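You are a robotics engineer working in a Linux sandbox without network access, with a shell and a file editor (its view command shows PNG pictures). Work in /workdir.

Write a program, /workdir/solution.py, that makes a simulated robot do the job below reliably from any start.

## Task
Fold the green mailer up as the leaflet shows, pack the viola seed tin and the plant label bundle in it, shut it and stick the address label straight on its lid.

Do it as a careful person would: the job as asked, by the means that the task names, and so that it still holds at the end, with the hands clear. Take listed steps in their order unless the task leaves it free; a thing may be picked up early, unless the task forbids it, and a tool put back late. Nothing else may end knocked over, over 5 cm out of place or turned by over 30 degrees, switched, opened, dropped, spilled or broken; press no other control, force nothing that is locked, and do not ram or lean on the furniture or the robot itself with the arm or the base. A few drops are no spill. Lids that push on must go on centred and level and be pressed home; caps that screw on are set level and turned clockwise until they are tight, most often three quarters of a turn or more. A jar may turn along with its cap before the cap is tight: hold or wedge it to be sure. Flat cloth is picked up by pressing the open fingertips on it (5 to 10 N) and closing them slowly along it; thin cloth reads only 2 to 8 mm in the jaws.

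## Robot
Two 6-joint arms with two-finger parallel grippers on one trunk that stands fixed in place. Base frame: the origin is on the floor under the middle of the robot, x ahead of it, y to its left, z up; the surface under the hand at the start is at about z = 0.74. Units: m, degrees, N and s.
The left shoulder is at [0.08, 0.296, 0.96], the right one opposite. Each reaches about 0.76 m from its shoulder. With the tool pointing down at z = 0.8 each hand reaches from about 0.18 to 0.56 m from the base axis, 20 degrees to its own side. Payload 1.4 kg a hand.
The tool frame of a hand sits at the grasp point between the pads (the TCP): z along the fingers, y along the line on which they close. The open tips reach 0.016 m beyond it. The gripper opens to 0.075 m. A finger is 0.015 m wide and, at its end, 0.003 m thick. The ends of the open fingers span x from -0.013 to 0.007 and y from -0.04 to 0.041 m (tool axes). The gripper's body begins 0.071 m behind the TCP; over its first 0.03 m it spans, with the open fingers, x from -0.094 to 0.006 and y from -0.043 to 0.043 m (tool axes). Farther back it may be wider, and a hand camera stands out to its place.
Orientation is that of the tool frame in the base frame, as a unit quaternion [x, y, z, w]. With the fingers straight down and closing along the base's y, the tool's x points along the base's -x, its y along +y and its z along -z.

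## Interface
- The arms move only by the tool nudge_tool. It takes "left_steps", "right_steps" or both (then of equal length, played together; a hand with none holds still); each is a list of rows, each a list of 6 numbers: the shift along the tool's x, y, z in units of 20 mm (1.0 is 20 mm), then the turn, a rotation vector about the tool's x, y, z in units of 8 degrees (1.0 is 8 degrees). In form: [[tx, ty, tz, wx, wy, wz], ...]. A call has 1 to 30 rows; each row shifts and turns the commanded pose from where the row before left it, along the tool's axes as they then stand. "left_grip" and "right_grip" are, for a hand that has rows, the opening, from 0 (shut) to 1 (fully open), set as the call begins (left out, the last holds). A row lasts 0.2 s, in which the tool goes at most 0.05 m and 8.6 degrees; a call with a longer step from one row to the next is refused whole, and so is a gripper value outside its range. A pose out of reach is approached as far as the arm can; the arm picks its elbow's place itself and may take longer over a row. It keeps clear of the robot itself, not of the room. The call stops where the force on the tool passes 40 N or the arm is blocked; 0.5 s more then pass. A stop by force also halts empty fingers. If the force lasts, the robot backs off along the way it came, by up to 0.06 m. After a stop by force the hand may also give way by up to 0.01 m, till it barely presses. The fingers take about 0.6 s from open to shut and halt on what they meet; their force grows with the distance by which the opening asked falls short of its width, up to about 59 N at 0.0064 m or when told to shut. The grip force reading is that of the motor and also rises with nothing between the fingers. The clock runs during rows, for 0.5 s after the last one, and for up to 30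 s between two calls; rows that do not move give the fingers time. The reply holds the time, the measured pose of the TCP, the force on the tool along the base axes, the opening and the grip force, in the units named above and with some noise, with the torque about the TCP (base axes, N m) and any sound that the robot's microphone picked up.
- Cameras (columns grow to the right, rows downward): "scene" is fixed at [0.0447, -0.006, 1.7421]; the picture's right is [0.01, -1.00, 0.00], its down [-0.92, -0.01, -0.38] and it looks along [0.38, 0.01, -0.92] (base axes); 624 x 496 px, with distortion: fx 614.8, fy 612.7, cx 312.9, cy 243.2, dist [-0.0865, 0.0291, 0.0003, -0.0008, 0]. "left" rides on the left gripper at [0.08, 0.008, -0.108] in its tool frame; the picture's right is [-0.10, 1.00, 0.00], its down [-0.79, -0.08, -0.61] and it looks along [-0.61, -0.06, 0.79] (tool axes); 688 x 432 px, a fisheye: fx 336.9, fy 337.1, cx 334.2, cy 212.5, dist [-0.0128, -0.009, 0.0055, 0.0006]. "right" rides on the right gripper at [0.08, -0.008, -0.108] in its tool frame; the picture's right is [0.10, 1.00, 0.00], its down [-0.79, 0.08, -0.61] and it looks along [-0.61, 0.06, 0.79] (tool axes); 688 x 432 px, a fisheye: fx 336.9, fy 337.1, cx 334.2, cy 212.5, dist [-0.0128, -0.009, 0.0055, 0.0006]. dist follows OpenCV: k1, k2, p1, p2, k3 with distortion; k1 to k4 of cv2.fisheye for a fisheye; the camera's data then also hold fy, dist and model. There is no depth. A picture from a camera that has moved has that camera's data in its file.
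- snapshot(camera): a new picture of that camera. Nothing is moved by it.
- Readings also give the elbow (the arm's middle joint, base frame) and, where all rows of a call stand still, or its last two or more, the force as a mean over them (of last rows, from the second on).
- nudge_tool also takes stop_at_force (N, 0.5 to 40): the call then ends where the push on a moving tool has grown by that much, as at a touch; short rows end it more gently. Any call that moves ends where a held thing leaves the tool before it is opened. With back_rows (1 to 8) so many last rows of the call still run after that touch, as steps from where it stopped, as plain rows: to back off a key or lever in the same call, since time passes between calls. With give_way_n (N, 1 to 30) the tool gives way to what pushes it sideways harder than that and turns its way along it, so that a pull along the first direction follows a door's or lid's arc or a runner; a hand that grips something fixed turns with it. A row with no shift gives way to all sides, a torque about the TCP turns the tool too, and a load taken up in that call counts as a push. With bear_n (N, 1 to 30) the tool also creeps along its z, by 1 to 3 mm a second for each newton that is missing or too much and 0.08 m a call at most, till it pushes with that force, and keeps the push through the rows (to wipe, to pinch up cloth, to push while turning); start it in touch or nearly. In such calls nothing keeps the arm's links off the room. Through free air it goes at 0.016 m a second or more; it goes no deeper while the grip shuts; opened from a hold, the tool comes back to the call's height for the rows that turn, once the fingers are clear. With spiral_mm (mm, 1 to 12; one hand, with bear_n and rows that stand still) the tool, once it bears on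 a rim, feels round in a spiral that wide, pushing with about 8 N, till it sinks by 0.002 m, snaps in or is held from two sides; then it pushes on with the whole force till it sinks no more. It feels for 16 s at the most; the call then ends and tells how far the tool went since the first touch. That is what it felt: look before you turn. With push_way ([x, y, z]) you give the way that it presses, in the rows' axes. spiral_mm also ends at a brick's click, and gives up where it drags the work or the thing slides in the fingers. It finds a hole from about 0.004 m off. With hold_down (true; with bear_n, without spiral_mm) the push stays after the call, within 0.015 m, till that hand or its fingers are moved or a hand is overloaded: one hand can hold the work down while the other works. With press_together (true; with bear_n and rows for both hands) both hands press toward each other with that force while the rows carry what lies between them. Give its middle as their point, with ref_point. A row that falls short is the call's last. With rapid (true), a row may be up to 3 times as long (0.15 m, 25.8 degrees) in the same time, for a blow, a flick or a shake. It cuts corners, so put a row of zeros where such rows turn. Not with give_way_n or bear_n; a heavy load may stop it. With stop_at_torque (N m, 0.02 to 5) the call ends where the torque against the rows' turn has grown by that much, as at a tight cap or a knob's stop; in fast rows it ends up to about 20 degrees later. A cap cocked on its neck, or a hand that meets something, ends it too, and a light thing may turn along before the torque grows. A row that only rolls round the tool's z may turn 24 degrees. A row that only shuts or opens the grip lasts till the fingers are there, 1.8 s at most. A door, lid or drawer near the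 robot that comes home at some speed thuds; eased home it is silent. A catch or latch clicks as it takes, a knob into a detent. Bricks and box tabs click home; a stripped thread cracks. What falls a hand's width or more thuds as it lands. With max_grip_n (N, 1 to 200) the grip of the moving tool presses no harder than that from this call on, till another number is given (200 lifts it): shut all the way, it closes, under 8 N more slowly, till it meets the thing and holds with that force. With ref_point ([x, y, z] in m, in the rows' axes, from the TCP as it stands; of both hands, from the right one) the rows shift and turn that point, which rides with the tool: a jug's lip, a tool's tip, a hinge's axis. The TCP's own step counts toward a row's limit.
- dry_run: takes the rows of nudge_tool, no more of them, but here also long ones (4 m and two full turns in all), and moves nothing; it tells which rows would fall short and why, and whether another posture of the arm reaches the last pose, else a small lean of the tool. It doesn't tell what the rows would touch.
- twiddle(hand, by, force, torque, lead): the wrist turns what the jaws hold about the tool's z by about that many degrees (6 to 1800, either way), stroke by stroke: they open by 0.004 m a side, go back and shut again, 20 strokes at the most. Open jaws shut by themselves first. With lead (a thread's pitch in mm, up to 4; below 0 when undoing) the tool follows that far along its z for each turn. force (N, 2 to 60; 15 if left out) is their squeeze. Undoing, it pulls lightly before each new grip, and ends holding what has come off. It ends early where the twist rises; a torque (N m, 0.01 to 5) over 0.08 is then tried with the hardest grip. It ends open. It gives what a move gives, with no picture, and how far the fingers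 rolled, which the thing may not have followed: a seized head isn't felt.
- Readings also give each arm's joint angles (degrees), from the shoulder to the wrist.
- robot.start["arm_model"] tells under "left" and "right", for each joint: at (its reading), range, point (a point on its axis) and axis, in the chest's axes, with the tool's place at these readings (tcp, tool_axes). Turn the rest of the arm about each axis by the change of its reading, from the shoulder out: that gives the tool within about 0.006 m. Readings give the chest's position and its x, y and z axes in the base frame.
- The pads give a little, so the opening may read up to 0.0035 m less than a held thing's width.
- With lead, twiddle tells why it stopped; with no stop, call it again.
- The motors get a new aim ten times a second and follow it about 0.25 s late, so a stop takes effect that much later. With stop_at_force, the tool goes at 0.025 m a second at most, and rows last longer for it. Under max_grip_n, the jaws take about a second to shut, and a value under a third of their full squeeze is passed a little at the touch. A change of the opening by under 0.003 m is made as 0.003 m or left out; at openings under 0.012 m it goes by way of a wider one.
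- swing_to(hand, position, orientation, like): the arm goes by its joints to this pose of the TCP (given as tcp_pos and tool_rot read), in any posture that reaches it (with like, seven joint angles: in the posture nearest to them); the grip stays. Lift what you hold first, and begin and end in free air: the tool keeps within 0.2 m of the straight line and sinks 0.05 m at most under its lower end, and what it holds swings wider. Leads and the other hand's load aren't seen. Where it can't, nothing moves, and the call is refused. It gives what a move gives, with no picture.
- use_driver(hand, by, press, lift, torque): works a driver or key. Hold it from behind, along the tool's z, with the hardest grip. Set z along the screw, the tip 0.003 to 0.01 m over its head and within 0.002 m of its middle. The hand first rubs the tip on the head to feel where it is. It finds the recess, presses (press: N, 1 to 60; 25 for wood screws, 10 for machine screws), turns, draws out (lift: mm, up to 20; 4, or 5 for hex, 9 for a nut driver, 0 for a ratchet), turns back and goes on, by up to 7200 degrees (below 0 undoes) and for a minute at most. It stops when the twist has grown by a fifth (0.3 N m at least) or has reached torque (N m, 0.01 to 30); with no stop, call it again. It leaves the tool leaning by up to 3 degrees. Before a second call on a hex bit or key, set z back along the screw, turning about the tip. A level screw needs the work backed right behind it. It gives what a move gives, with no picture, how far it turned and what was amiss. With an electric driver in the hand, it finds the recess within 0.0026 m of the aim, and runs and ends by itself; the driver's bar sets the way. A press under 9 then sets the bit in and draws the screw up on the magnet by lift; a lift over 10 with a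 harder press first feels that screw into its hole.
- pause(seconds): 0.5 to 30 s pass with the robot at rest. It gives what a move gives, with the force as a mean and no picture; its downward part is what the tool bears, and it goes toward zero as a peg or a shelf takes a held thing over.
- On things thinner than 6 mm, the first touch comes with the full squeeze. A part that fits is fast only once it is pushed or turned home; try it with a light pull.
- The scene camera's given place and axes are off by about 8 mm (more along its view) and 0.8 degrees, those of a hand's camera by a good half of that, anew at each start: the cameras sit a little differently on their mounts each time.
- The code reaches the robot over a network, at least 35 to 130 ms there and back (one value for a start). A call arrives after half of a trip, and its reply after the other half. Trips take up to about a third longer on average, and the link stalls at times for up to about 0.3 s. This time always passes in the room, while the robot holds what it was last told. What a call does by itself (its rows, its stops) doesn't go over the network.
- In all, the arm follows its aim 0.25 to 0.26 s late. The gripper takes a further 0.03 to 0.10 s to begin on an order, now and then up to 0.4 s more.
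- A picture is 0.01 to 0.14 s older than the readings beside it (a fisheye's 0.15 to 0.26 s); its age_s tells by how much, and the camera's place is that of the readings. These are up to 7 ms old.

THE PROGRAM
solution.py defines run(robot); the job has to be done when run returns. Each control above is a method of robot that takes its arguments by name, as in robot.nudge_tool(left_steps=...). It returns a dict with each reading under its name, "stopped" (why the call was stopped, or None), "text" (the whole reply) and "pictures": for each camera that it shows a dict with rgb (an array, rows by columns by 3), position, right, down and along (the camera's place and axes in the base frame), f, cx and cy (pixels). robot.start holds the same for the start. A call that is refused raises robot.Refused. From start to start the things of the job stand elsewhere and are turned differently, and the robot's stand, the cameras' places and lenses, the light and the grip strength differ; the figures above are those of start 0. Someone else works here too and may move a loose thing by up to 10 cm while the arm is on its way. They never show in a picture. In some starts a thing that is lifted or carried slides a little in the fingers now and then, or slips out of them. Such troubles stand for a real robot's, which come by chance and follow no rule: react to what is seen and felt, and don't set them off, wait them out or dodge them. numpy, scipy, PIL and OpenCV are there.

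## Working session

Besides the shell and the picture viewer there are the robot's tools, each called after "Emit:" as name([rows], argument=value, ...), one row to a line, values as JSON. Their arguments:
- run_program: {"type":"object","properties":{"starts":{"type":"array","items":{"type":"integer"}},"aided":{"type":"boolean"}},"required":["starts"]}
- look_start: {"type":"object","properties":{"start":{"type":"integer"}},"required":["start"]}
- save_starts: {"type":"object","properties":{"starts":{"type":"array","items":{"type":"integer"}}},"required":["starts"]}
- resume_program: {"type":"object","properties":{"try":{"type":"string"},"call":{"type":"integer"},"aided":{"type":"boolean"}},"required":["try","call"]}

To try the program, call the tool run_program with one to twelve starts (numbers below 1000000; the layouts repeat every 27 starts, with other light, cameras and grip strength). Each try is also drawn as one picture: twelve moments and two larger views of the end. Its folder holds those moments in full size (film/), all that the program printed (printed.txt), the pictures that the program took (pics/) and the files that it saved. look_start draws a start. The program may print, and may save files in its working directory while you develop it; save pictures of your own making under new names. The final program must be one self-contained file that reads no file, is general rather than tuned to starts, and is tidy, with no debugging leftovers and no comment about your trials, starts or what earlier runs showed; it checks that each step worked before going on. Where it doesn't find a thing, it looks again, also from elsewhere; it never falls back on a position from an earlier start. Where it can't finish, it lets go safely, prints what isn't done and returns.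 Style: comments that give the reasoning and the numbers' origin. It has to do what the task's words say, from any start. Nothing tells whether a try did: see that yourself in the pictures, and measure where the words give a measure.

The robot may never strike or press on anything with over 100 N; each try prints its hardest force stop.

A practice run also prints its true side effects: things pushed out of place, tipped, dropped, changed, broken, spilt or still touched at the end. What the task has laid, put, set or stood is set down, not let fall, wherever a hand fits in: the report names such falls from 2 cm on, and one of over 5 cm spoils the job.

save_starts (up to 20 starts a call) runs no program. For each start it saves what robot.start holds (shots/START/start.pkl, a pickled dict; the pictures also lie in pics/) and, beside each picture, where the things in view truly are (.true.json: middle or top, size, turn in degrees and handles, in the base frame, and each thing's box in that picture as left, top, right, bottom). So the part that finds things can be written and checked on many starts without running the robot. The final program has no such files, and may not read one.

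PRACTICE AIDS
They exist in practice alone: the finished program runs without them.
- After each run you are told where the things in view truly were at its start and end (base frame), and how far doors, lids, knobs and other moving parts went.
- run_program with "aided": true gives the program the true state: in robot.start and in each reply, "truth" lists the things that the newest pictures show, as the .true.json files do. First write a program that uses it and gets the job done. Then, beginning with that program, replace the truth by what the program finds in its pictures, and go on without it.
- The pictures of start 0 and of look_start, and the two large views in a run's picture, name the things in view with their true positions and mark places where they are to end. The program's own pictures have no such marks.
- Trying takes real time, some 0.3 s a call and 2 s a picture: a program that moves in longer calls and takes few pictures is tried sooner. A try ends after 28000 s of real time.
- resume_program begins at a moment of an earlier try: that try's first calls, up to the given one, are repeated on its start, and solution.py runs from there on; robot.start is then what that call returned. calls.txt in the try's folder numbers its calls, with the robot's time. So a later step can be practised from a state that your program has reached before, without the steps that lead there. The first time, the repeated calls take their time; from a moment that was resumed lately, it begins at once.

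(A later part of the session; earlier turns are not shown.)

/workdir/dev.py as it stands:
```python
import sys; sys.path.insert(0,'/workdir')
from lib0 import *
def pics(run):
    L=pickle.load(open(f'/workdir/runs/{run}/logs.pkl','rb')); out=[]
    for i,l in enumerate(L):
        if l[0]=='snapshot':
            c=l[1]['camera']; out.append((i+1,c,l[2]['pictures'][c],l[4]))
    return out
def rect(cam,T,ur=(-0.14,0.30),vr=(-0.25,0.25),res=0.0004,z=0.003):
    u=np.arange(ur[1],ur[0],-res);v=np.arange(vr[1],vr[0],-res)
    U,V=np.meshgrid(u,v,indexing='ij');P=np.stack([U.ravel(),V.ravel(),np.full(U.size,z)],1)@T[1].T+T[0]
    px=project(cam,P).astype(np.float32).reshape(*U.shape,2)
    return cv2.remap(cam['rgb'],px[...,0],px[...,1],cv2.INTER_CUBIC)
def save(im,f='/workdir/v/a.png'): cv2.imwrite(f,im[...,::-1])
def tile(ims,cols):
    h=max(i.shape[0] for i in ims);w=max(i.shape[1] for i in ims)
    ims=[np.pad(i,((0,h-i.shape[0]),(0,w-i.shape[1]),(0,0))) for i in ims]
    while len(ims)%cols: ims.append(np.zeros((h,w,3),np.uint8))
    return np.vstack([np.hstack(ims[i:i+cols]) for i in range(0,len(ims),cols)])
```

```bash
cd /workdir && cat src/1_base.py src/3_arm.py
```

```text
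"""Fold the green mailer, pack it, shut it and label it.

Lengths are in mm, forces in N and angles in degrees; only joint angles are in radians.

The mailer's frame has its origin under the middle of the floor panel, u toward the lid,
v to the left and z up. Every motion is written once, for the left hand in that frame, and
is mirrored in v for the right hand.
"""
import re
from collections import namedtuple
from contextlib import suppress
from copy import copy

import cv2
import numpy as np
from scipy import ndimage
from scipy.optimize import least_squares
from scipy.spatial import KDTree
from scipy.spatial.transform import Rotation

X, Y, Z = np.eye(3)
MIRROR = np.diag([1.0, -1.0, 1.0])
DOWN = np.diag([-1.0, 1.0, -1.0])  # fingers down, closing along v, camera toward the robot
TABLE_Z = 740.0


class Trouble(Exception):
    """A step did not go as meant."""


# ---------------------------------------------------------------------------- geometry

def vec(*values):
    return np.array(values, float)


def norm(v):
    return np.linalg.norm(v, axis=-1)


def unit(v):
    v = np.asarray(v, float)
    return v / (norm(v)[..., None] + 1e-12)


def rotation(rotvec):
    x, y, z = rotvec
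    angle = np.sqrt(x * x + y * y + z * z) + 1e-12
    k = np.array([[0, -z, y], [z, 0, -x], [-y, x, 0]]) / angle
    return np.eye(3) + np.sin(angle) * k + (1 - np.cos(angle)) * k @ k


def rotvec_of(matrix):
    return Rotation.from_matrix(matrix).as_rotvec()


def about(axis, degrees):
    return rotation(axis * np.radians(degrees))


def flat_frame(x, y, yaw, z=TABLE_Z):
    """Origin and axes of something that lies level."""
    return vec(x, y, z), about(Z, yaw)


def grid(*ticks):
    return np.stack(np.meshgrid(*ticks, indexing='ij'), -1).reshape(-1, len(ticks)).astype(float)


def leaning(along_u, along_v, yaw=0):
    """Tool down, turned by yaw, its fingers then swung toward +u and +v by these angles."""
    return rotation(np.radians([along_v, -along_u, 0])) @ about(Z, yaw) @ DOWN


def pointing(fingers, closing):
    """Tool with its fingers along one direction, closing as nearly as can be along the other."""
    z = unit(fingers)
    y = unit(closing - z * (closing @ z))
    return np.stack([np.cross(y, z), y, z], 1)


# ---------------------------------------------------------------------------- the mailer

THICKNESS = 2.8
FLOOR_U, FLOOR_V = 53.5, 93.3  # the creases round the floor
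LID_U, TUCK_U = 114.2, 218.2  # where lid and tuck flap begin
EAR_V, WING_V = 90.0, 81.7  # where ears and lid wings begin
INNER_V, RIM_V = 161.2, 219.0  # where the inner side wall begins and ends

Panel = namedtuple('Panel', 'parent crease outward outline')


def build_panels():
    """The flat blank, as measured in rectified pictures. The right half's names end in _r."""
    def whole(*left):
        return list(left) + [(u, -v) for u, v in reversed(left)]

    panels = {
        'floor': Panel(None, None, None, whole((FLOOR_U, FLOOR_V), (-FLOOR_U, FLOOR_V))),
        'front': Panel('floor', -FLOOR_U * X, -X, whole((-FLOOR_U, EAR_V), (-113.5, EAR_V))),
        'back': Panel('floor', FLOOR_U * X, X, whole((LID_U, EAR_V), (FLOOR_U, EAR_V))),
        'lid': Panel('back', LID_U * X, X, whole((TUCK_U, WING_V), (LID_U, WING_V))),
        'tuck': Panel('lid', TUCK_U * X, X, whole((272.4, 58), (267, 72), (254, 77), (TUCK_U, 77))),
    }
    ear = [(56, EAR_V), (111.5, EAR_V), (110, 114), (95.5, 138), (56, 138)]
    sides = {
        'front_ear': ('front', EAR_V, [(-u, v) for u, v in reversed(ear)]),
        'back_ear': ('back', EAR_V, ear),
        'wing': ('lid', WING_V, [(117, WING_V), (210.5, WING_V), (192.5, 133.7), (160, 133.7),
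                                 (141.5, 120.5), (125, 103.5), (117.5, 90)]),
        'outer': ('floor', FLOOR_V, [(-54.7, FLOOR_V), (54.7, FLOOR_V), (54.7, 154.3), (-54.7, 154.3)]),
        'top': ('outer', 154.3, [(-50.3, 154.3), (50.3, 154.3), (50.3, INNER_V), (-50.3, INNER_V)]),
        'inner': ('top', INNER_V, [(-50.3, INNER_V), (50.3, INNER_V), (47.5, RIM_V), (-47.5, RIM_V)]),
    }
    for name, (parent, v, outline) in sides.items():
        panels[name] = Panel(parent, v * Y, Y, outline)
        panels[name + '_r'] = Panel(parent + '_r' if parent in sides else parent, -v * Y, -Y,
                                    [(a, -b) for a, b in reversed(outline)])
    return panels


PANELS = build_panels()
NAMES = list(PANELS)
CREASES = NAMES[1:]


def lineage(name):
    return [] if name is None else lineage(PANELS[name].parent) + [name]


def folded(name, angles):
    """The shift and turn that take a panel from the flat blank to its folded place."""
    panel = PANELS[name]
    if panel.parent is None:
        return np.zeros(3), np.eye(3)
    shift, turn = folded(panel.parent, angles)
    hinge = panel.crease + THICKNESS / 2 * Z
    fold = about(vec(panel.outward[1], -panel.outward[0], 0), angles.get(name, 0))
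    return shift + turn @ (hinge - fold @ hinge), turn @ fold


def spot(name, u, v, z=THICKNESS / 2, **angles):
    """Where the blank's point (u, v, z) of that panel is at these crease angles."""
    shift, turn = folded(name, angles)
    return shift + turn @ vec(u, v, z)


def facing(name, **angles):
    """The normal of the panel's inner face."""
    return folded(name, angles)[1][:, 2]


def filling(outline, spacing):
    """Evenly spread points inside an outline."""
    corners = np.array(outline, np.float32)
    ticks = [np.arange(low + spacing / 2, high, spacing) for low, high in zip(corners.min(0), corners.max(0))]
    inside = [p for p in grid(*ticks) if cv2.pointPolygonTest(corners, tuple(p), True) > 3]
    return np.array([[*p, THICKNESS / 2] for p in inside]).reshape(-1, 3)


class Mailer:
    """Where the mailer lies and how far each crease is folded."""

    # Every outline is padded to eight edges, so that all panels fit in one array.
    EDGES = np.array([[[(*p.outline[(i + k) % len(p.outline)], THICKNESS / 2) for k in (0, 1)]
                       for i in range(8)] for p in PANELS.values()])
    DOTS = [filling(p.outline, 16) for p in PANELS.values()]
    CARRIES = {crease: np.array([crease in lineage(name) for name in NAMES]) for crease in CREASES}

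    def __init__(self, pose, angles=None):
        self.pose = np.array(pose, float)  # x, y, yaw
        self.angles = {**dict.fromkeys(CREASES, 0.0), **(angles or {})}
        self.frame = origin, axes = flat_frame(*self.pose)
        places = [folded(name, self.angles) for name in NAMES]
        self.shifts = np.array([origin + axes @ shift for shift, _ in places])
        self.turns = np.array([axes @ turn for _, turn in places])
        self.edges = self.shifts[:, None, None] + np.einsum('pij,pekj->peki', self.turns, self.EDGES)

    def with_angles(self, **angles):
        return Mailer(self.pose, {**self.angles, **angles})

    def dots(self):
        return np.vstack([shift + dots @ turn.T for shift, turn, dots in zip(self.shifts, self.turns, self.DOTS)])

    def hinge(self, crease):
        i, panel = NAMES.index(crease), PANELS[crease]
        return (self.shifts[i] + self.turns[i] @ (panel.crease + THICKNESS / 2 * Z),
                self.turns[i] @ np.cross(panel.outward, Z))


# ---------------------------------------------------------------------------- the arms

# From robot.start['arm_model']: a turret, three pitch joints, a swing out of the arm's plane
# and a roll. Counted as below, both arms are the same.
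SHOULDER, UPPER_ARM, FOREARM, WRIST = 20.0, 264.0, 252.4, 73.9
ELBOW_KINK = np.radians(13.76)  # the elbow's reading when the arm is straight
WRIST_TO_TCP = vec(44, 0, 166.4)
JOINT_LOW = np.radians([-146, -86, 18, -86.5, -86.5, -116.5])
JOINT_HIGH = np.radians([146, 116, 173, 86.5, 86.5, 116.5])
# Measured by pressing on the table and by reversing: the joints' stiffness (N mm a radian), how
# far weight pulls each past its aim and how far friction leaves it behind.
JOINT_STIFFNESS = 1000 * vec(64, 64, 64, 16, 10, 7.7)
JOINT_SAG = np.radians([0, 0.18, 0.22, -0.1, 0, 0])
JOINT_LAG = np.radians([0.23, 0.25, 0.57, 0.58, 0.45, 0.35])
SHOULDER_LAG = np.radians(0.0008)  # more per mm of lever of elbow, wrist and hand together

TIP = vec(-3, 0, 15.5)  # between the ends of the fingers, in tool axes
OPEN = 75.0
# The hand's bulk as balls, in tool axes with their radii: body, wrist and camera.
HAND_BALLS = np.array([[x, y, -93, 32] for x in (-70, -18) for y in (-20, 20)] + [[-44, 0, -155, 35], [88, 0, -118, 25]])
MOTOR_RADIUS = 30
FINGER_BALLS = [(-3, 1, 10, 7), (-17, 4, -24, 17)]  # y is counted from the pad
# The robot keeps a fatter hull than that off its own trunk. These balls fit where dry runs fall short.
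GUARD_BALLS = np.array([[85, 0, -115, 33], [-53, 0, -50, 87], [-33, 0, 0, 63], [-47, 0, -169, 50]])


def linkage(q):
    """The TCP, the tool's axes, and a point and the axis of each joint, from the arm's base."""
    turret = rotation(Z * q[0])
    upper, fore, wrist = (turret @ rotation(Y * a) for a in (q[1], q[1] + q[2] - ELBOW_KINK, q[1] + q[2] + q[3]))
    tool = wrist @ rotation(-X * q[4]) @ rotation(Z * q[5])
    points = np.cumsum([0 * X, SHOULDER * turret[:, 0], UPPER_ARM * upper[:, 2], FOREARM * fore[:, 2],
                        WRIST * wrist[:, 2], 0 * X], 0)
    axes = np.array([Z, turret[:, 1], turret[:, 1], turret[:, 1], -wrist[:, 0], tool[:, 2]])
    return points[-1] + tool @ WRIST_TO_TCP, tool, points, axes


def posture(tcp, tool):
    """The inverse of linkage with the elbow up, for one pose or many. Too far a pose gives an
    elbow angle below the straight arm's."""
    centre = tcp - tool @ WRIST_TO_TCP
    turret = np.arctan2(centre[..., 1], centre[..., 0])
    outward = np.stack([np.cos(turret), np.sin(turret), 0 * turret], -1)
    sideways = np.cross(Z, outward)
    x, y, z = np.moveaxis(tool, -1, 0)
    pitch = np.arctan2((z * outward).sum(-1), z[..., 2]) % (2 * np.pi)
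    swing = np.arcsin(np.clip((z * sideways).sum(-1), -1, 1))
    swing_axis = -np.cos(pitch)[..., None] * outward + np.sin(pitch)[..., None] * Z
    roll = np.arctan2((y * swing_axis).sum(-1), -(x * swing_axis).sum(-1))
    out, up = norm(centre[..., :2]) - SHOULDER - WRIST * np.sin(pitch), centre[..., 2] - WRIST * np.cos(pitch)
    cosine = (out ** 2 + up ** 2 - UPPER_ARM ** 2 - FOREARM ** 2) / (2 * UPPER_ARM * FOREARM)
    bend = np.arccos(np.clip(cosine, -1, 1))
    shoulder = np.arctan2(out, up) - np.arctan2(FOREARM * np.sin(bend), UPPER_ARM + FOREARM * np.cos(bend))
    elbow = bend + ELBOW_KINK
    return np.stack([turret, shoulder, elbow - 2 * np.maximum(cosine - 1, 0), pitch - shoulder - elbow, swing, roll], -1)


def leeway(q):
    """Degrees from the nearer end of each joint's range."""
    return np.degrees(np.minimum(q - JOINT_LOW, JOINT_HIGH - q))


def chest_guards(tcp, tool):
    return tcp + GUARD_BALLS[:, :3] @ tool.T


# A step of a path: the fingertips' place, the tool's axes, the force they are to exert and the
# number of rows. What is left out stays as it was.
To = namedtuple('To', 'point turn push rows', defaults=(None,) * 4)


class Arm:
    """One arm: its calibration, its readings, and the commands that get its fingertips to a place."""

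    # Spreads of the calibration's unknowns, from the robot's description: six joint offsets,
    # then shift and turn of the arm's base and of the camera on its mount (mm and radians).
    DOUBT = np.repeat([0.05, 0.05, 5, 0.015, 4, 0.01], 3)

    def __init__(self, name, start):
        self.name, self.suffix = name, '' if name == 'left' else '_r'
        self.mirror = np.eye(3) if name == 'left' else MIRROR
        joints = 1000 * (np.array(start['arm_model'][name]['point']) + start['chest position'])
        self.base = vec(*joints[0, :2], joints[1, 2])
        self.errors = np.zeros(18)
        self.read(start)
        tcp, tool = self.reading
        eye, axes = Picture(start['pictures'][name], np.ones(3)).told
        self.mount = tool.T @ (eye - tcp), tool.T @ axes
        self.resync()

    def own(self, name):
        """The panel of that name on this arm's side."""
        return name + self.suffix if name + self.suffix in PANELS else name

    def read(self, reply):
        self.reading = (1000 * np.array(reply[self.name + '_tcp_pos']),
                        Rotation.from_quat(reply[self.name + '_tool_rot']).as_matrix())
        self.q = posture(self.reading[0] - self.base, self.reading[1])
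        self.gap, self.squeeze = 1000 * reply[self.name + '_finger_gap'], reply[self.name + '_grip_force']

    def resync(self, sent=None):
        """Aim at where the hand is. After a stop the robot's command is that pose too."""
        self.sent, self.aim_q, self.aim = sent or self.reading, self.q, self.true_pose(self.q)
        self.push, self.heading = np.zeros(3), np.zeros(6)

    def told_pose(self, q):
        tcp, tool = linkage(q)[:2]
        return self.base + tcp, tool

    def true_pose(self, q, errors=None):
        errors = self.errors if errors is None else errors
        tcp, tool = linkage(q + errors[:6])[:2]
        tilt = rotation(errors[9:12])
        return self.base + errors[6:9] + tilt @ tcp, tilt @ tool

    def true_camera(self, q, errors=None):
        errors = self.errors if errors is None else errors
        tcp, tool = self.true_pose(q, errors)
        return tcp + tool @ (self.mount[0] + errors[12:15]), tool @ rotation(errors[15:]) @ self.mount[1]

    def motor(self, tcp, tool):
        """The middle of the motor that stands out from the wrist, away from the shoulder."""
        centre = tcp - tool @ WRIST_TO_TCP
        return centre + 70 * unit(np.cross(tool[..., 2], np.cross(Z, centre - self.base)))

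    def balls(self, q):
        """The hand's balls in the room, then those of the wrist's motor and of the forearm."""
        tcp, tool = self.true_pose(q)
        forearm = self.base + np.linspace(*linkage(q + self.errors[:6])[2][2:4], 4)
        return (np.vstack([tcp + HAND_BALLS[:, :3] @ tool.T, self.motor(tcp, tool), forearm]),
                np.r_[HAND_BALLS[:, 3], MOTOR_RADIUS, np.full(4, 36)])

    def chest_room(self, guards):
        """From the guard balls to the trunk's beam and to this arm's own column on it."""
        def corner(out, up):
            return np.hypot(np.maximum(out, 0), np.maximum(up, 0)) + np.minimum(np.maximum(out, up), 0)

        beam = corner(guards[..., 0] - 152, guards[..., 2] - 846)
        column = corner(norm(guards[..., :2] - self.base[:2]) - 42, guards[..., 2] - 988)
        return (np.minimum(beam, column) - GUARD_BALLS[:, 3]).min(-1)

    def joints_at(self, step, frame, tip=TIP):
        """The joints for a step of a path, whether or not they are within their range."""
        end, tool, _ = self.goal(step, frame, self.mirror @ tip)
        return self.joints_for(end - tool @ self.mirror @ tip, tool)

    def joints_of(self, picture):
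        """The joints' readings at a picture, which follow from its camera's told place."""
        tool = picture.told[1] @ self.mount[1].T
        return posture(picture.told[0] - tool @ self.mount[0] - self.base, tool)

    def joints_for(self, tcp, tool):
        tilt = rotation(self.errors[9:12])
        return posture((tcp - self.base - self.errors[6:9]) @ tilt, tilt.T @ tool) - self.errors[:6]

    def deflection(self, q, push, tip):
        """How far beyond q the soft joints must be asked to go for that push. A hand that trails
        its command by some 150 mm counts as blocked, so far out the push is cut short."""
        tcp, tool, points, axes = linkage(q + self.errors[:6])
        levers = np.cross(axes, tcp + tool @ tip - points)
        change = levers @ push / JOINT_STIFFNESS
        return change * 125 / max(125, norm(change @ levers))

    def solve(self, point, tool, tip, push):
        """Joints that put the tip on the point. At their ends and at the trunk the tool's attitude gives way."""
        def crowding(q):
            return max(0, 8 - self.chest_room(chest_guards(*self.told_pose(q + self.deflection(q, push, tip)))))

        def misses(q):
            tcp, turned = self.true_pose(q)
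            return np.r_[tcp + turned @ tip - point, 10 * rotvec_of(turned @ tool.T), crowding(q) / 3]

        q = self.joints_for(point - tool @ tip, tool)
        # A roll that is beyond both of its ends stays at the nearer one.
        q[5] -= 2 * np.pi * round((q[5] - self.aim_q[5] / 2) / (2 * np.pi))
        if leeway(q).min() > 0 and not crowding(q):
            return q
        best = least_squares(misses, np.clip(q, JOINT_LOW + 0.01, JOINT_HIGH - 0.01), bounds=(JOINT_LOW, JOINT_HIGH),
                             ftol=1e-4)
        if norm(best.fun[:3]) > 5:
            raise Trouble(f'the {self.name} hand cannot reach that far')
        return best.x

    def command(self, q, push, tip):
        """The pose to ask for so that the joints come to rest at q and exert that push."""
        self.heading = np.clip(self.heading + (q - self.aim_q) / np.radians(0.15), -1, 1)
        self.aim_q = q
        tcp, tool, points, _ = linkage(q)
        levers = norm(np.array([points[2], points[3], tcp - tool @ vec(44, 0, 100)])[:, :2] - points[1, :2]).sum()
        lag = JOINT_LAG + np.eye(6)[1] * SHOULDER_LAG * levers
        return self.told_pose(np.clip(q - JOINT_SAG + lag * self.heading + self.deflection(q, push, tip),
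                                      JOINT_LOW - 0.015, JOINT_HIGH + 0.015))

    def goal(self, step, frame, tip):
        """The tip's place, the tool's axes and the push at the end of a step, in the base frame."""
        origin, axes = frame[0], frame[1] @ self.mirror
        return (self.aim[0] + self.aim[1] @ tip if step.point is None else origin + axes @ step.point,
                self.aim[1] if step.turn is None else axes @ step.turn @ self.mirror,
                self.push if step.push is None else axes @ (step.push * np.ones(3)))

    def plan(self, steps, frame, tip, stride):
        """One command a row. The tip goes straight; the attitude goes the way of the joints."""
        tip, commands = self.mirror @ tip, []
        for step in steps:
            start, q0, push0 = self.aim[0] + self.aim[1] @ tip, self.aim_q, self.push
            end, tool, push = self.goal(step, frame, tip)
            q1 = self.solve(end, tool, tip, push)
            rows = step.rows or int(np.ceil(max(norm(end - start) / stride, np.degrees(abs(q1 - q0).max()) / 8,
                                                norm(rotvec_of(tool @ self.aim[1].T)) / np.radians(6.5),
                                                norm(push - push0) / 5, 1) - 1e-6))
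            for t in np.arange(1, rows + 1) / rows:
                force = push0 + t * (push - push0)
                q = q1 if t == 1 else self.solve(start + t * (end - start), self.true_pose(q0 + t * (q1 - q0))[1], tip, force)
                commands.append(self.command(q, force, tip))
            self.aim, self.push = (end - tool @ tip, tool), push
        return commands

    def local(self, pose, frame, tip):
        axes = frame[1] @ self.mirror
        return (pose[0] + pose[1] @ self.mirror @ tip - frame[0]) @ axes, axes.T @ pose[1] @ self.mirror
```

```bash
cd /workdir && cat src/4_rig.py
```

```text
# ---------------------------------------------------------------------------- moving and looking

class Rig:
    """The two arms and three cameras, and what is known of the mailer."""

    def __init__(self, robot):
        self.robot = robot
        self.left, self.right = self.arms = Arm('left', robot.start), Arm('right', robot.start)
        self.scene_error = np.zeros(6)
        self.table_colours = {}
        self.mailer = Mailer((0, 0, 0))
        self.sounds = ''

    def call(self, control, **arguments):
        try:
            reply = getattr(self.robot, control)(**arguments)
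        except self.robot.Refused as refusal:
            raise Trouble(f'{control} was refused: {refusal}') from refusal
        if 'left_tcp_pos' in reply:
            for arm in self.arms:
                arm.read(reply)
            self.sounds += ' '.join(re.findall('heard: (.*)', reply['text'])) + ' '
        return reply

    def other(self, arm):
        return self.right if arm is self.left else self.left

    def settle(self, arm):
        """Rows are relative, so the robot's command has to be known: this sets it to where the hand is."""
        arm.resync()
        self.call('swing_to', hand=arm.name, position=(arm.sent[0] / 1000).tolist(),
                  orientation=Rotation.from_matrix(arm.sent[1]).as_quat().tolist())

    def move(self, paths, frame=None, tip=TIP, stride=20, gap=None, squeeze=200, still=0):
        """Play a path for one arm or for both, in the mailer's frame unless another is given."""
        plans = {arm: arm.plan(steps or [To()], frame or self.mailer.frame, tip, stride) for arm, steps in paths.items()}
        length = max(map(len, plans.values())) + still
        queue = [{arm: plan[min(i, len(plan) - 1)] for arm, plan in plans.items()} for i in range(length)]
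        options = {} if gap is None else {arm.name + '_grip': gap / OPEN for arm in paths}
        # Lifting the limit on the squeeze while opening jerks what is held, so it is only set to close.
        if gap is not None and all(gap <= max(arm.gap, 0) for arm in paths):
            options['max_grip_n'] = squeeze
        stops = 0
        while queue:
            rows, sources, poses = self.rows_for(queue)
            reply = self.call('nudge_tool', **options, **{arm.name + '_steps': rows[arm] for arm in rows})
            if reply['stopped']:
                stops += 1
                row = self.after_stop(reply['stopped'], stops)
                # A stop takes the push out of both hands, so both are sent their commands again.
                queue = [{**{arm: arm.sent for arm in self.arms}, **entry} for entry in queue[sources[min(row, len(sources)) - 1]:]]
                for arm in self.arms:
                    arm.sent = arm.reading
            else:
                queue, options = queue[sources[self.rows_done(reply['text'], poses) - 1] + 1:], {}

    def after_stop(self, reason, stops):
        """The row to go on from, if the stop was harmless: card that only shifted in the jaws, a single
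        jolt to the hand that holds the mailer, or a hand that counts as blocked by what it is meant to push."""
        where = re.search(r'row (\d+) \((left|right) hand\): the (held|force|arm)', reason)
        if where:
            arm = getattr(self, where.group(2))
            harmless = {'held': arm.gap > 0.8 and stops < 5, 'force': arm.push[2] < -10 and stops < 2,
                        'arm': arm.push.any() and stops < 2}
            if harmless[where.group(3)]:
                return int(where.group(1))
        for arm in self.arms:
            arm.resync()
        raise Trouble('a move ' + reason.split(';')[0])

    def rows_done(self, text, poses):
        """A row that falls short ends the call, and the command stays where that row got to. With
        the soft joints' long way to a push, a little short only means a little less force."""
        shortfalls = re.findall(r'(left|right) hand out of reach.*?row (\d+).*?short by ([\d.]+) m', text)
        done = min([int(row) for _, row, _ in shortfalls] + [len(commands) - 1 for commands in poses.values()])
        for arm, commands in poses.items():
            short = sum(1000 * float(metres) for name, _, metres in shortfalls if name == arm.name)
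            (tcp0, tool0), (tcp1, tool1) = commands[done - 1:done + 1]
            share = max(0, 1 - short / (norm(tcp1 - tcp0) + 1e-9))
            arm.sent = tcp0 + share * (tcp1 - tcp0), tool0 @ rotation(share * rotvec_of(tool0.T @ tool1))
        if any(float(metres) > 0.025 for _, _, metres in shortfalls):
            raise Trouble('a move fell short')
        return done

    @staticmethod
    def rows_for(queue):
        """As much of the queue as fits in one call: the rows, the entry that each comes from, and
        the commanded poses before and after each."""
        rows, sources, poses = {arm: [] for arm in queue[0]}, [], {arm: [arm.sent] for arm in queue[0]}
        for i, entry in enumerate(queue):
            changes = {arm: (tcp - arm.sent[0], rotvec_of(arm.sent[1].T @ tool)) for arm, (tcp, tool) in entry.items()}
            # A row may go 50 mm and 8.6 degrees, and a call may have 30 rows.
            count = 1 + int(max(max(norm(shift) / 49, np.degrees(norm(turn)) / 8.5) for shift, turn in changes.values()))
            if len(sources) + count > 30:
                break
            for arm, (shift, turn) in changes.items():
                for _ in range(count):
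                    tcp, tool = poses[arm][-1]
                    rows[arm].append((np.r_[shift @ tool / 20, np.degrees(turn) / 8] / count).tolist())
                    poses[arm].append((tcp + shift / count, tool @ rotation(turn / count)))
                arm.sent = entry[arm]
            sources += [i] * count
        return rows, sources, poses

    def go(self, arm, *steps, **options):
        self.move({arm: steps}, **options)

    def check(self, ok, complaint):
        if not ok:
            raise Trouble(complaint)

    def pinch(self, arm, squeeze, *steps, between=(1, 6.5), frame=None):
        """Shut the jaws, which takes a second under a limit. One layer of card reads 2 to 3.5 mm."""
        self.go(arm, *steps, frame=frame, gap=0, squeeze=squeeze, still=2 if steps else 5)
        if arm.gap > between[1]:  # from wide open it takes longer
            self.wait(1)
        self.mark('pinched')
        self.check(between[0] < arm.gap < between[1], f'the {arm.name} jaws shut on {arm.gap:.1f} mm')

    def hold_still(self, arm, seconds):
        """Give the crease in these jaws time to set."""
        self.mark('top')
        self.check(arm.gap > 1, f'the card slipped from the {arm.name} jaws')
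        self.wait(seconds)

    def wait(self, seconds):
        self.call('pause', seconds=seconds)

    def mark(self, tag):
        pass

    def at(self, arm, tip=TIP, frame=None):
        """Where the fingertips are, in the arm's own mirrored frame."""
        return arm.local(arm.true_pose(arm.q), frame or self.mailer.frame, tip)[0]

    def aimed_at(self, arm, tip=TIP, frame=None):
        return arm.local(arm.aim, frame or self.mailer.frame, tip)[0]

    def picture(self, camera, shot=None):
        picture = Picture(shot or self.call('snapshot', camera=camera)['pictures'][camera], self.table_colours.get(camera))
        picture.arm = {arm.name: arm for arm in self.arms}.get(camera)
        self.place_camera(picture)
        return picture

    def camera_of(self, picture, errors):
        if picture.arm:
            return picture.arm.true_camera(picture.arm.joints_of(picture), errors)
        return picture.told[0] + errors[:3], rotation(errors[3:]) @ picture.told[1]

    def place_camera(self, picture):
        picture.eye, picture.axes = self.camera_of(picture, picture.arm.errors if picture.arm else self.scene_error)

    # ------------------------------------------------------------------------ calibration

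    def park(self, *arms):
        """Out to the side and above everything on the table."""
        self.move({arm: [To(vec(260, 340, 190), leaning(5, 0))] for arm in arms}, frame=flat_frame(0, 0, 0), stride=45)

    def find_blank(self):
        """From the scene camera, and once more with the arms out of its way if that is unclear."""
        for attempt in range(3):
            try:
                picture = self.picture('scene')
                poses = grid(np.arange(180, 580, 14), np.arange(-320, 321, 14), np.arange(-55, 56, 5))
                mailer, score = search_pose(Mailer((0, 0, 0)), [picture], poses)
                if score > 0.45:
                    self.mailer = fit_mailer(mailer, [picture], (20, 20, 8), {}, (0.1, 0.01), (20, 12, 8, 5, 3), True).mailer
                    return picture
            except Trouble:
                pass
            self.move({arm: [To(vec(260 - 60 * attempt, 380 + 50 * attempt, 200), leaning(5, 10))] for arm in self.arms},
                      frame=flat_frame(0, 0, 0), stride=45)
        raise Trouble('the flat mailer was not found')

    def camera_slopes(self, arm, q):
        """How the hand camera's place depends on the calibration's unknowns, each scaled by its spread."""
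        eye, axes = arm.true_camera(q)
        moved = [arm.true_camera(q, arm.errors + 0.01 * change) for change in np.diag(Arm.DOUBT)]
        return 100 * np.array([np.r_[e - eye, 250 * rotvec_of(a @ axes.T)] for e, a in moved]).T

    def calibration_postures(self, arm, lens, count=11):
        """Postures that see much of the blank's outline and together tell most about the arm."""
        rng, (origin, axes) = np.random.default_rng(0), self.mailer.frame
        corners = self.mailer.edges[:, :, 0].reshape(-1, 3)
        corners = corners[norm(corners - origin) > 120]
        candidates = []
        for _ in range(3000):
            tool = leaning(rng.uniform(-10, 45), rng.uniform(-50, 20), rng.uniform(-120, 120))
            tool = axes @ arm.mirror @ tool @ arm.mirror
            q = arm.joints_for(origin + axes @ arm.mirror @ rng.uniform((-60, -30, 110), (130, 130, 170)), tool)
            if tool[2, 2] > -0.6 or leeway(q).min() < 11.5:
                continue
            lens.eye, lens.axes = arm.true_camera(q)
            pixels = lens.pixels(corners)
            # The hand fills the picture's lower part, and the chest plate reaches out to x = 110.
            seen = (abs(pixels[:, 0] - lens.middle[0]) < 290) & (pixels[:, 1] > 20) & (pixels[:, 1] < 300)
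            if seen.mean() > 0.6 and min(lens.eye[0], arm.true_pose(q)[0][0] - 130 * tool[0, 2]) > 215 and len(candidates) < 120:
                candidates.append((q, self.camera_slopes(arm, q)))
        chosen, known = [], np.eye(18)
        while candidates and len(chosen) < count:
            q, slopes = candidates.pop(np.argmax([np.linalg.slogdet(known + s.T @ s)[1] for _, s in candidates]))
            known += slopes.T @ slopes
            chosen.append(q)
        route = [arm.q]
        while chosen:
            route.append(chosen.pop(np.argmin([abs(q - route[-1]).max() for q in chosen])))
        return route[1:]

    def sight(self, picture, doubt):
        """The camera's place in the blank's frame as this picture tells it, and its weights; or None."""
        self.place_camera(picture)
        reaches = [r for r in (40, 30, 20, 14, 10, 7, 5, 3, 2, 2) if r <= 8 * doubt]
        fit = fit_mailer(self.mailer, [picture], (1e-3,) * 3, {}, (4 * doubt, doubt), reaches, True)
        eye, axes = picture.eye + fit.cameras[0, :3], rotation(np.radians(fit.cameras[0, 3:])) @ picture.axes
        match = match_edges(self.mailer, picture, eye, axes)
        fits = (abs(match.gap) < 2 * edge_noise(match, picture))[match.firm]
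        if fits.sum() < 120 or fits.mean() < 0.7:
            return None
        # A hand rests about 0.6 mm and 0.15 degrees off any calibration.
        spread = np.linalg.inv(fit.weight[3:, 3:]) + np.diag(np.repeat([0.6, 0.15], 3) ** 2) * (picture.arm is not None)
        origin, turn = self.mailer.frame
        return picture, (eye - origin) @ turn, turn.T @ axes, np.linalg.cholesky(np.linalg.inv(spread)).T

    def adjust(self, sights):
        """The errors of both arms and of the scene camera, and the blank's pose, that fit all sights."""
        doubt = np.r_[Arm.DOUBT, Arm.DOUBT, np.repeat([10, 0.012], 3), 100, 100, 20]
        slots = {self.left: slice(0, 18), self.right: slice(18, 36), None: slice(36, 42)}
        centre = np.r_[np.zeros(42), self.mailer.pose]
        unknowns = np.r_[self.left.errors, self.right.errors, self.scene_error, self.mailer.pose]

        def miss(sight, values):
            picture, eye, axes, weights = sight
            origin, turn = flat_frame(*values[42:])
            expected = self.camera_of(picture, values[slots[picture.arm]])
            return weights @ np.r_[expected[0] - origin - turn @ eye, np.degrees(rotvec_of(expected[1] @ (turn @ axes).T))]

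        for round_ in range(3):
            weight, pull = np.eye(45), (unknowns - centre) / doubt
            for sight in sights:
                now, slope = miss(sight, unknowns), np.zeros((6, 45))
                for k in np.r_[slots[sight[0].arm], 42:45]:
                    slope[:, k] = 1000 * (miss(sight, unknowns + np.eye(45)[k] * doubt / 1000) - now)
                trust = 1 / (1 + now @ now / 30) if round_ else 1
                weight += trust * slope.T @ slope
                pull += trust * slope.T @ now
            unknowns -= doubt * np.linalg.solve(weight, pull)
        self.left.errors, self.right.errors, self.scene_error = (unknowns[s] for s in slots.values())
        self.mailer = Mailer(unknowns[42:])
        return np.array([norm(miss(sight, unknowns)) for sight in sights])

    def calibrate(self):
        """The hands are some degrees and so a centimetre or two from where they read. The flat
        blank is a target of known shape: each hand looks at it from many postures."""
        for arm in self.arms:
            self.settle(arm)
        for _ in range(3):
            pictures = [self.find_blank()]
            self.table_colours['scene'] = pictures[0].table_colour
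            self.park(*self.arms)
            pictures.append(self.picture('scene'))
            sights = list(filter(None, [self.sight(p, 5) for p in pictures]))
            for arm in self.arms:
                lens = Picture(self.robot.start['pictures'][arm.name], np.ones(3))
                for i, q in enumerate(self.calibration_postures(arm, lens)):
                    # By the joints' readings, so that the path does not change as the calibration grows.
                    arm.aim = arm.true_pose(arm.aim_q)
                    tcp, tool = arm.true_pose(q)
                    self.go(arm, To(arm.mirror @ tcp, arm.mirror @ tool @ arm.mirror), frame=flat_frame(0, 0, 0, 0),
                            tip=0 * TIP, stride=45, gap=OPEN, still=1)
                    pictures.append(self.picture(arm.name))
                    sights += filter(None, [self.sight(pictures[-1], 5)])
                    if i in (0, 3):
                        self.adjust(sights)
                    if i % 4 == 1:  # the arm now hides another part of the table
                        pictures.append(self.picture('scene'))
                self.table_colours[arm.name] = np.median([p.table_colour for p in pictures if p.arm is arm], 0)
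                arm.aim = arm.true_pose(arm.aim_q)
                self.park(arm)
                pictures.append(self.picture('scene'))
                self.adjust(sights)
            sights = list(filter(None, [self.sight(p, 1) for p in pictures]))
            misses = self.adjust(sights)
            for arm in self.arms:
                arm.aim = arm.true_pose(arm.aim_q)
            for picture in pictures:
                self.place_camera(picture)
            # Sights that disagree mean that the blank was moved meanwhile.
            agreeing = [sight[0].arm for sight, miss in zip(sights, misses) if miss < 7]
            if min(map(agreeing.count, self.arms)) >= 8 and agreeing.count(None) >= 3:
                return pictures
        raise Trouble('the arms could not be calibrated on the blank')
```

```bash
cd /workdir && cat pc.py; ls runs/121_start323/pics | wc -l; ls runs/121_start323/pics | sed -n 1,400p | tr '\n' ' ' | cut -c1-3000; cat w2.py; python w2.py 121_start323 509 519
```

```text
"pc.py run:n[:cam] ... tile the program's pictures of log call n (or the last before), cropped about the mailer"
import sys,glob,re,os,pickle
from dev import *
ims=[]
for a in sys.argv[1:]:
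    r,n,*c=a.split(':');c=c[0] if c else 'scene'
    d=glob.glob(f'/workdir/runs/{r}*')[0];fs=sorted(glob.glob(f'{d}/pics/*_{c}.png'),key=lambda f:int(os.path.basename(f).split('_')[0]))
    ns=[m for name,k,_,m in pickle.load(open(d+'/logs.pkl','rb')) if name=='snapshot' and k['camera']==c]
    fs=fs[-len(ns):];i=max(i for i,m in enumerate(ns) if m<=int(n));im=cv2.imread(fs[i])[...,::-1];print(ns[i],os.path.basename(fs[i]),end='; ')
    ims.append(cv2.resize(im[90:450,110:530],None,fx=1.3,fy=1.3,interpolation=cv2.INTER_CUBIC) if c=='scene' else cv2.resize(im,(546,343)))
save(tile(ims,min(3,len(ims))))
562
000_left.json 000_left.png 000_right.json 000_right.png 000_scene.json 000_scene.png 003_scene.json 003_scene.png 005_scene.json 005_scene.png 007_left.json 007_left.png 010_left.json 010_left.png 011_scene.json 011_scene.png 013_left.json 013_left.png 015_left.json 015_left.png 018_left.json 018_left.png 020_left.json 020_left.png 021_scene.json 021_scene.png 023_left.json 023_left.png 026_left.json 026_left.png 028_left.json 028_left.png 030_left.json 030_left.png 031_scene.json 031_scene.png 033_left.json 033_left.png 036_scene.json 036_scene.png 039_right.json 039_right.png 041_right.json 041_right.png 042_scene.json 042_scene.png 044_right.json 044_right.png 046_right.json 046_right.png 049_right.json 049_right.png 051_right.json 051_right.png 052_scene.json 052_scene.png 054_right.json 054_right.png 056_right.json 056_right.png 059_right.json 059_right.png 062_right.json 062_right.png 063_scene.json 063_scene.png 065_right.json 065_right.png 068_scene.json 068_scene.png 072_scene.json 072_scene.png 073_right.json 073_right.png 078_scene.json 078_scene.png 081_scene.json 081_scene.png 083_scene.json 083_scene.png 084_right.json 084_right.png 089_scene.json 089_scene.png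 090_right.json 090_right.png 096_scene.json 096_scene.png 098_scene.json 098_scene.png 108_scene.json 108_scene.png 109_left.json 109_left.png 110_right.json 110_right.png 117_scene.json 117_scene.png 118_left.json 118_left.png 119_right.json 119_right.png 122_scene.json 122_scene.png 123_right.json 123_right.png 127_scene.json 127_scene.png 130_scene.json 130_scene.png 138_scene.json 138_scene.png 139_left.json 139_left.png 140_right.json 140_right.png 146_scene.json 146_scene.png 147_left.json 147_left.png 148_right.json 148_right.png 151_scene.json 151_scene.png 152_left.json 152_left.png 156_scene.json 156_scene.png 159_scene.json 159_scene.png 161_scene.json 161_scene.png 162_left.json 162_left.png 166_scene.json 166_scene.png 167_left.json 167_left.png 171_scene.json 171_scene.png 173_scene.json 173_scene.png 177_scene.json 177_scene.png 178_left.json 178_left.png 182_scene.json 182_scene.png 184_scene.json 184_scene.png 195_left.json 195_left.png 196_right.json 196_right.png 198_scene.json 198_scene.png 199_left.json 199_left.png 200_right.json 200_right.png 206_scene.json 206_scene.png 207_left.json 207_left.png 208_right.json 208_right.png 211_scene.json 211_scene.png 212_right.json 212_right.png 215_scene.json 215_scene.png 221_right.json 221_right.png 223_scene.json 223_scene.png 224_right.json 224_right.png 227_scene.json 227_scene.png 233_right.json 233_right.png 235_scene.json 235_scene.png 236_right.json 236_right.png 241_scene.json 241_scene.png 242_left.json 242_left.png 245_scene.json 245_scene.png 250_left.json 250_left.png 253_scene.json 253_scene.png 254_left.json 254_left.png 257_scene.json 257_scene.png 262_left.json 262_left.png 265_scene.json 265_scene.png 266_left.json 266_left.png 271_scene.json 271_scene.png 272_left.json 272_left.png 274_scene.jso
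import pickle,sys,numpy as np
run,a,b=sys.argv[1],int(sys.argv[2]),int(sys.argv[3])
import glob
L=pickle.load(open(glob.glob(f'runs/{run}*')[0]+'/logs.pkl','rb'))
for name,k,r,n in L:
    if a<=n<=b and name!='snapshot':
        print(n,name,{x:(len(v) if 'steps' in x else np.round(v,2)) for x,v in k.items() if x not in('position','orientation','hand')},'L',r['left_force'],'R',r['right_force'],[round(x) for x in r['left_joint angles']],[round(x) for x in r['right_joint angles']],(r['stopped'] or '')[:30])
509 nudge_tool {'right_steps': 3} L [1.9, -0.4, -0.5] R [-4.1, 0.0, 23.0] [6, 15, 0, 114, 35, 69, 12] [41, 25, 0, 132, -10, 114, 36] 
512 nudge_tool {'left_grip': np.float64(0.0), 'max_grip_n': np.int64(200), 'left_steps': 13} L [2.7, 0.7, -0.2] R [-3.4, -0.2, 19.8] [7, 57, 0, 60, 62, 42, 7] [41, 25, 0, 132, -10, 114, 36] 
513 nudge_tool {'left_steps': 18} L [0.8, 2.2, 3.0] R [-1.9, -1.3, 19.2] [20, 21, 0, 133, -40, 64, 39] [41, 25, 0, 132, -11, 114, 35] 
515 pause {'seconds': np.int64(15)} L [2.3, 2.2, 3.0] R [-2.9, -1.1, 19.1] [20, 21, 0, 133, -40, 64, 39] [41, 25, 0, 132, -11, 114, 35] 
516 nudge_tool {'left_steps': 17} L [0.4, 0.4, -0.8] R [-2.4, -0.2, 17.4] [6, 17, 0, 112, 36, 68, 10] [41, 25, 0, 132, -11, 114, 34] 
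517 nudge_tool {'right_steps': 3} L [-0.3, 0.0, -0.5] R [-2.6, -2.3, 3.6] [6, 17, 0, 111, 36, 68, 10] [41, 25, 0, 131, -9, 116, 36] 
518 nudge_tool {'right_grip': np.float64(0.4), 'right_steps': 6} L [-0.5, 0.2, -0.6] R [1.7, 0.3, -1.1] [6, 17, 0, 111, 36, 68, 10] [45, 10, 0, 131, 7, 117, 40] 
519 nudge_tool {'right_steps': 7} L [-0.6, 0.4, -0.3] R [-0.9, 0.7, 0.6] [6, 17, 0, 111, 36, 68, 10] [4, 15, 0, 115, 35, 66, 10] 
```

```bash
cd /workdir && python pc.py 121_start323:511 121_start323:514 121_start323:522 121_start323:619 121_start323:622 121_start323:630
```

```text
510 537_scene.png; 514 541_scene.png; 520 547_scene.png; 618 645_scene.png; 622 649_scene.png; 628 655_scene.png; 
```

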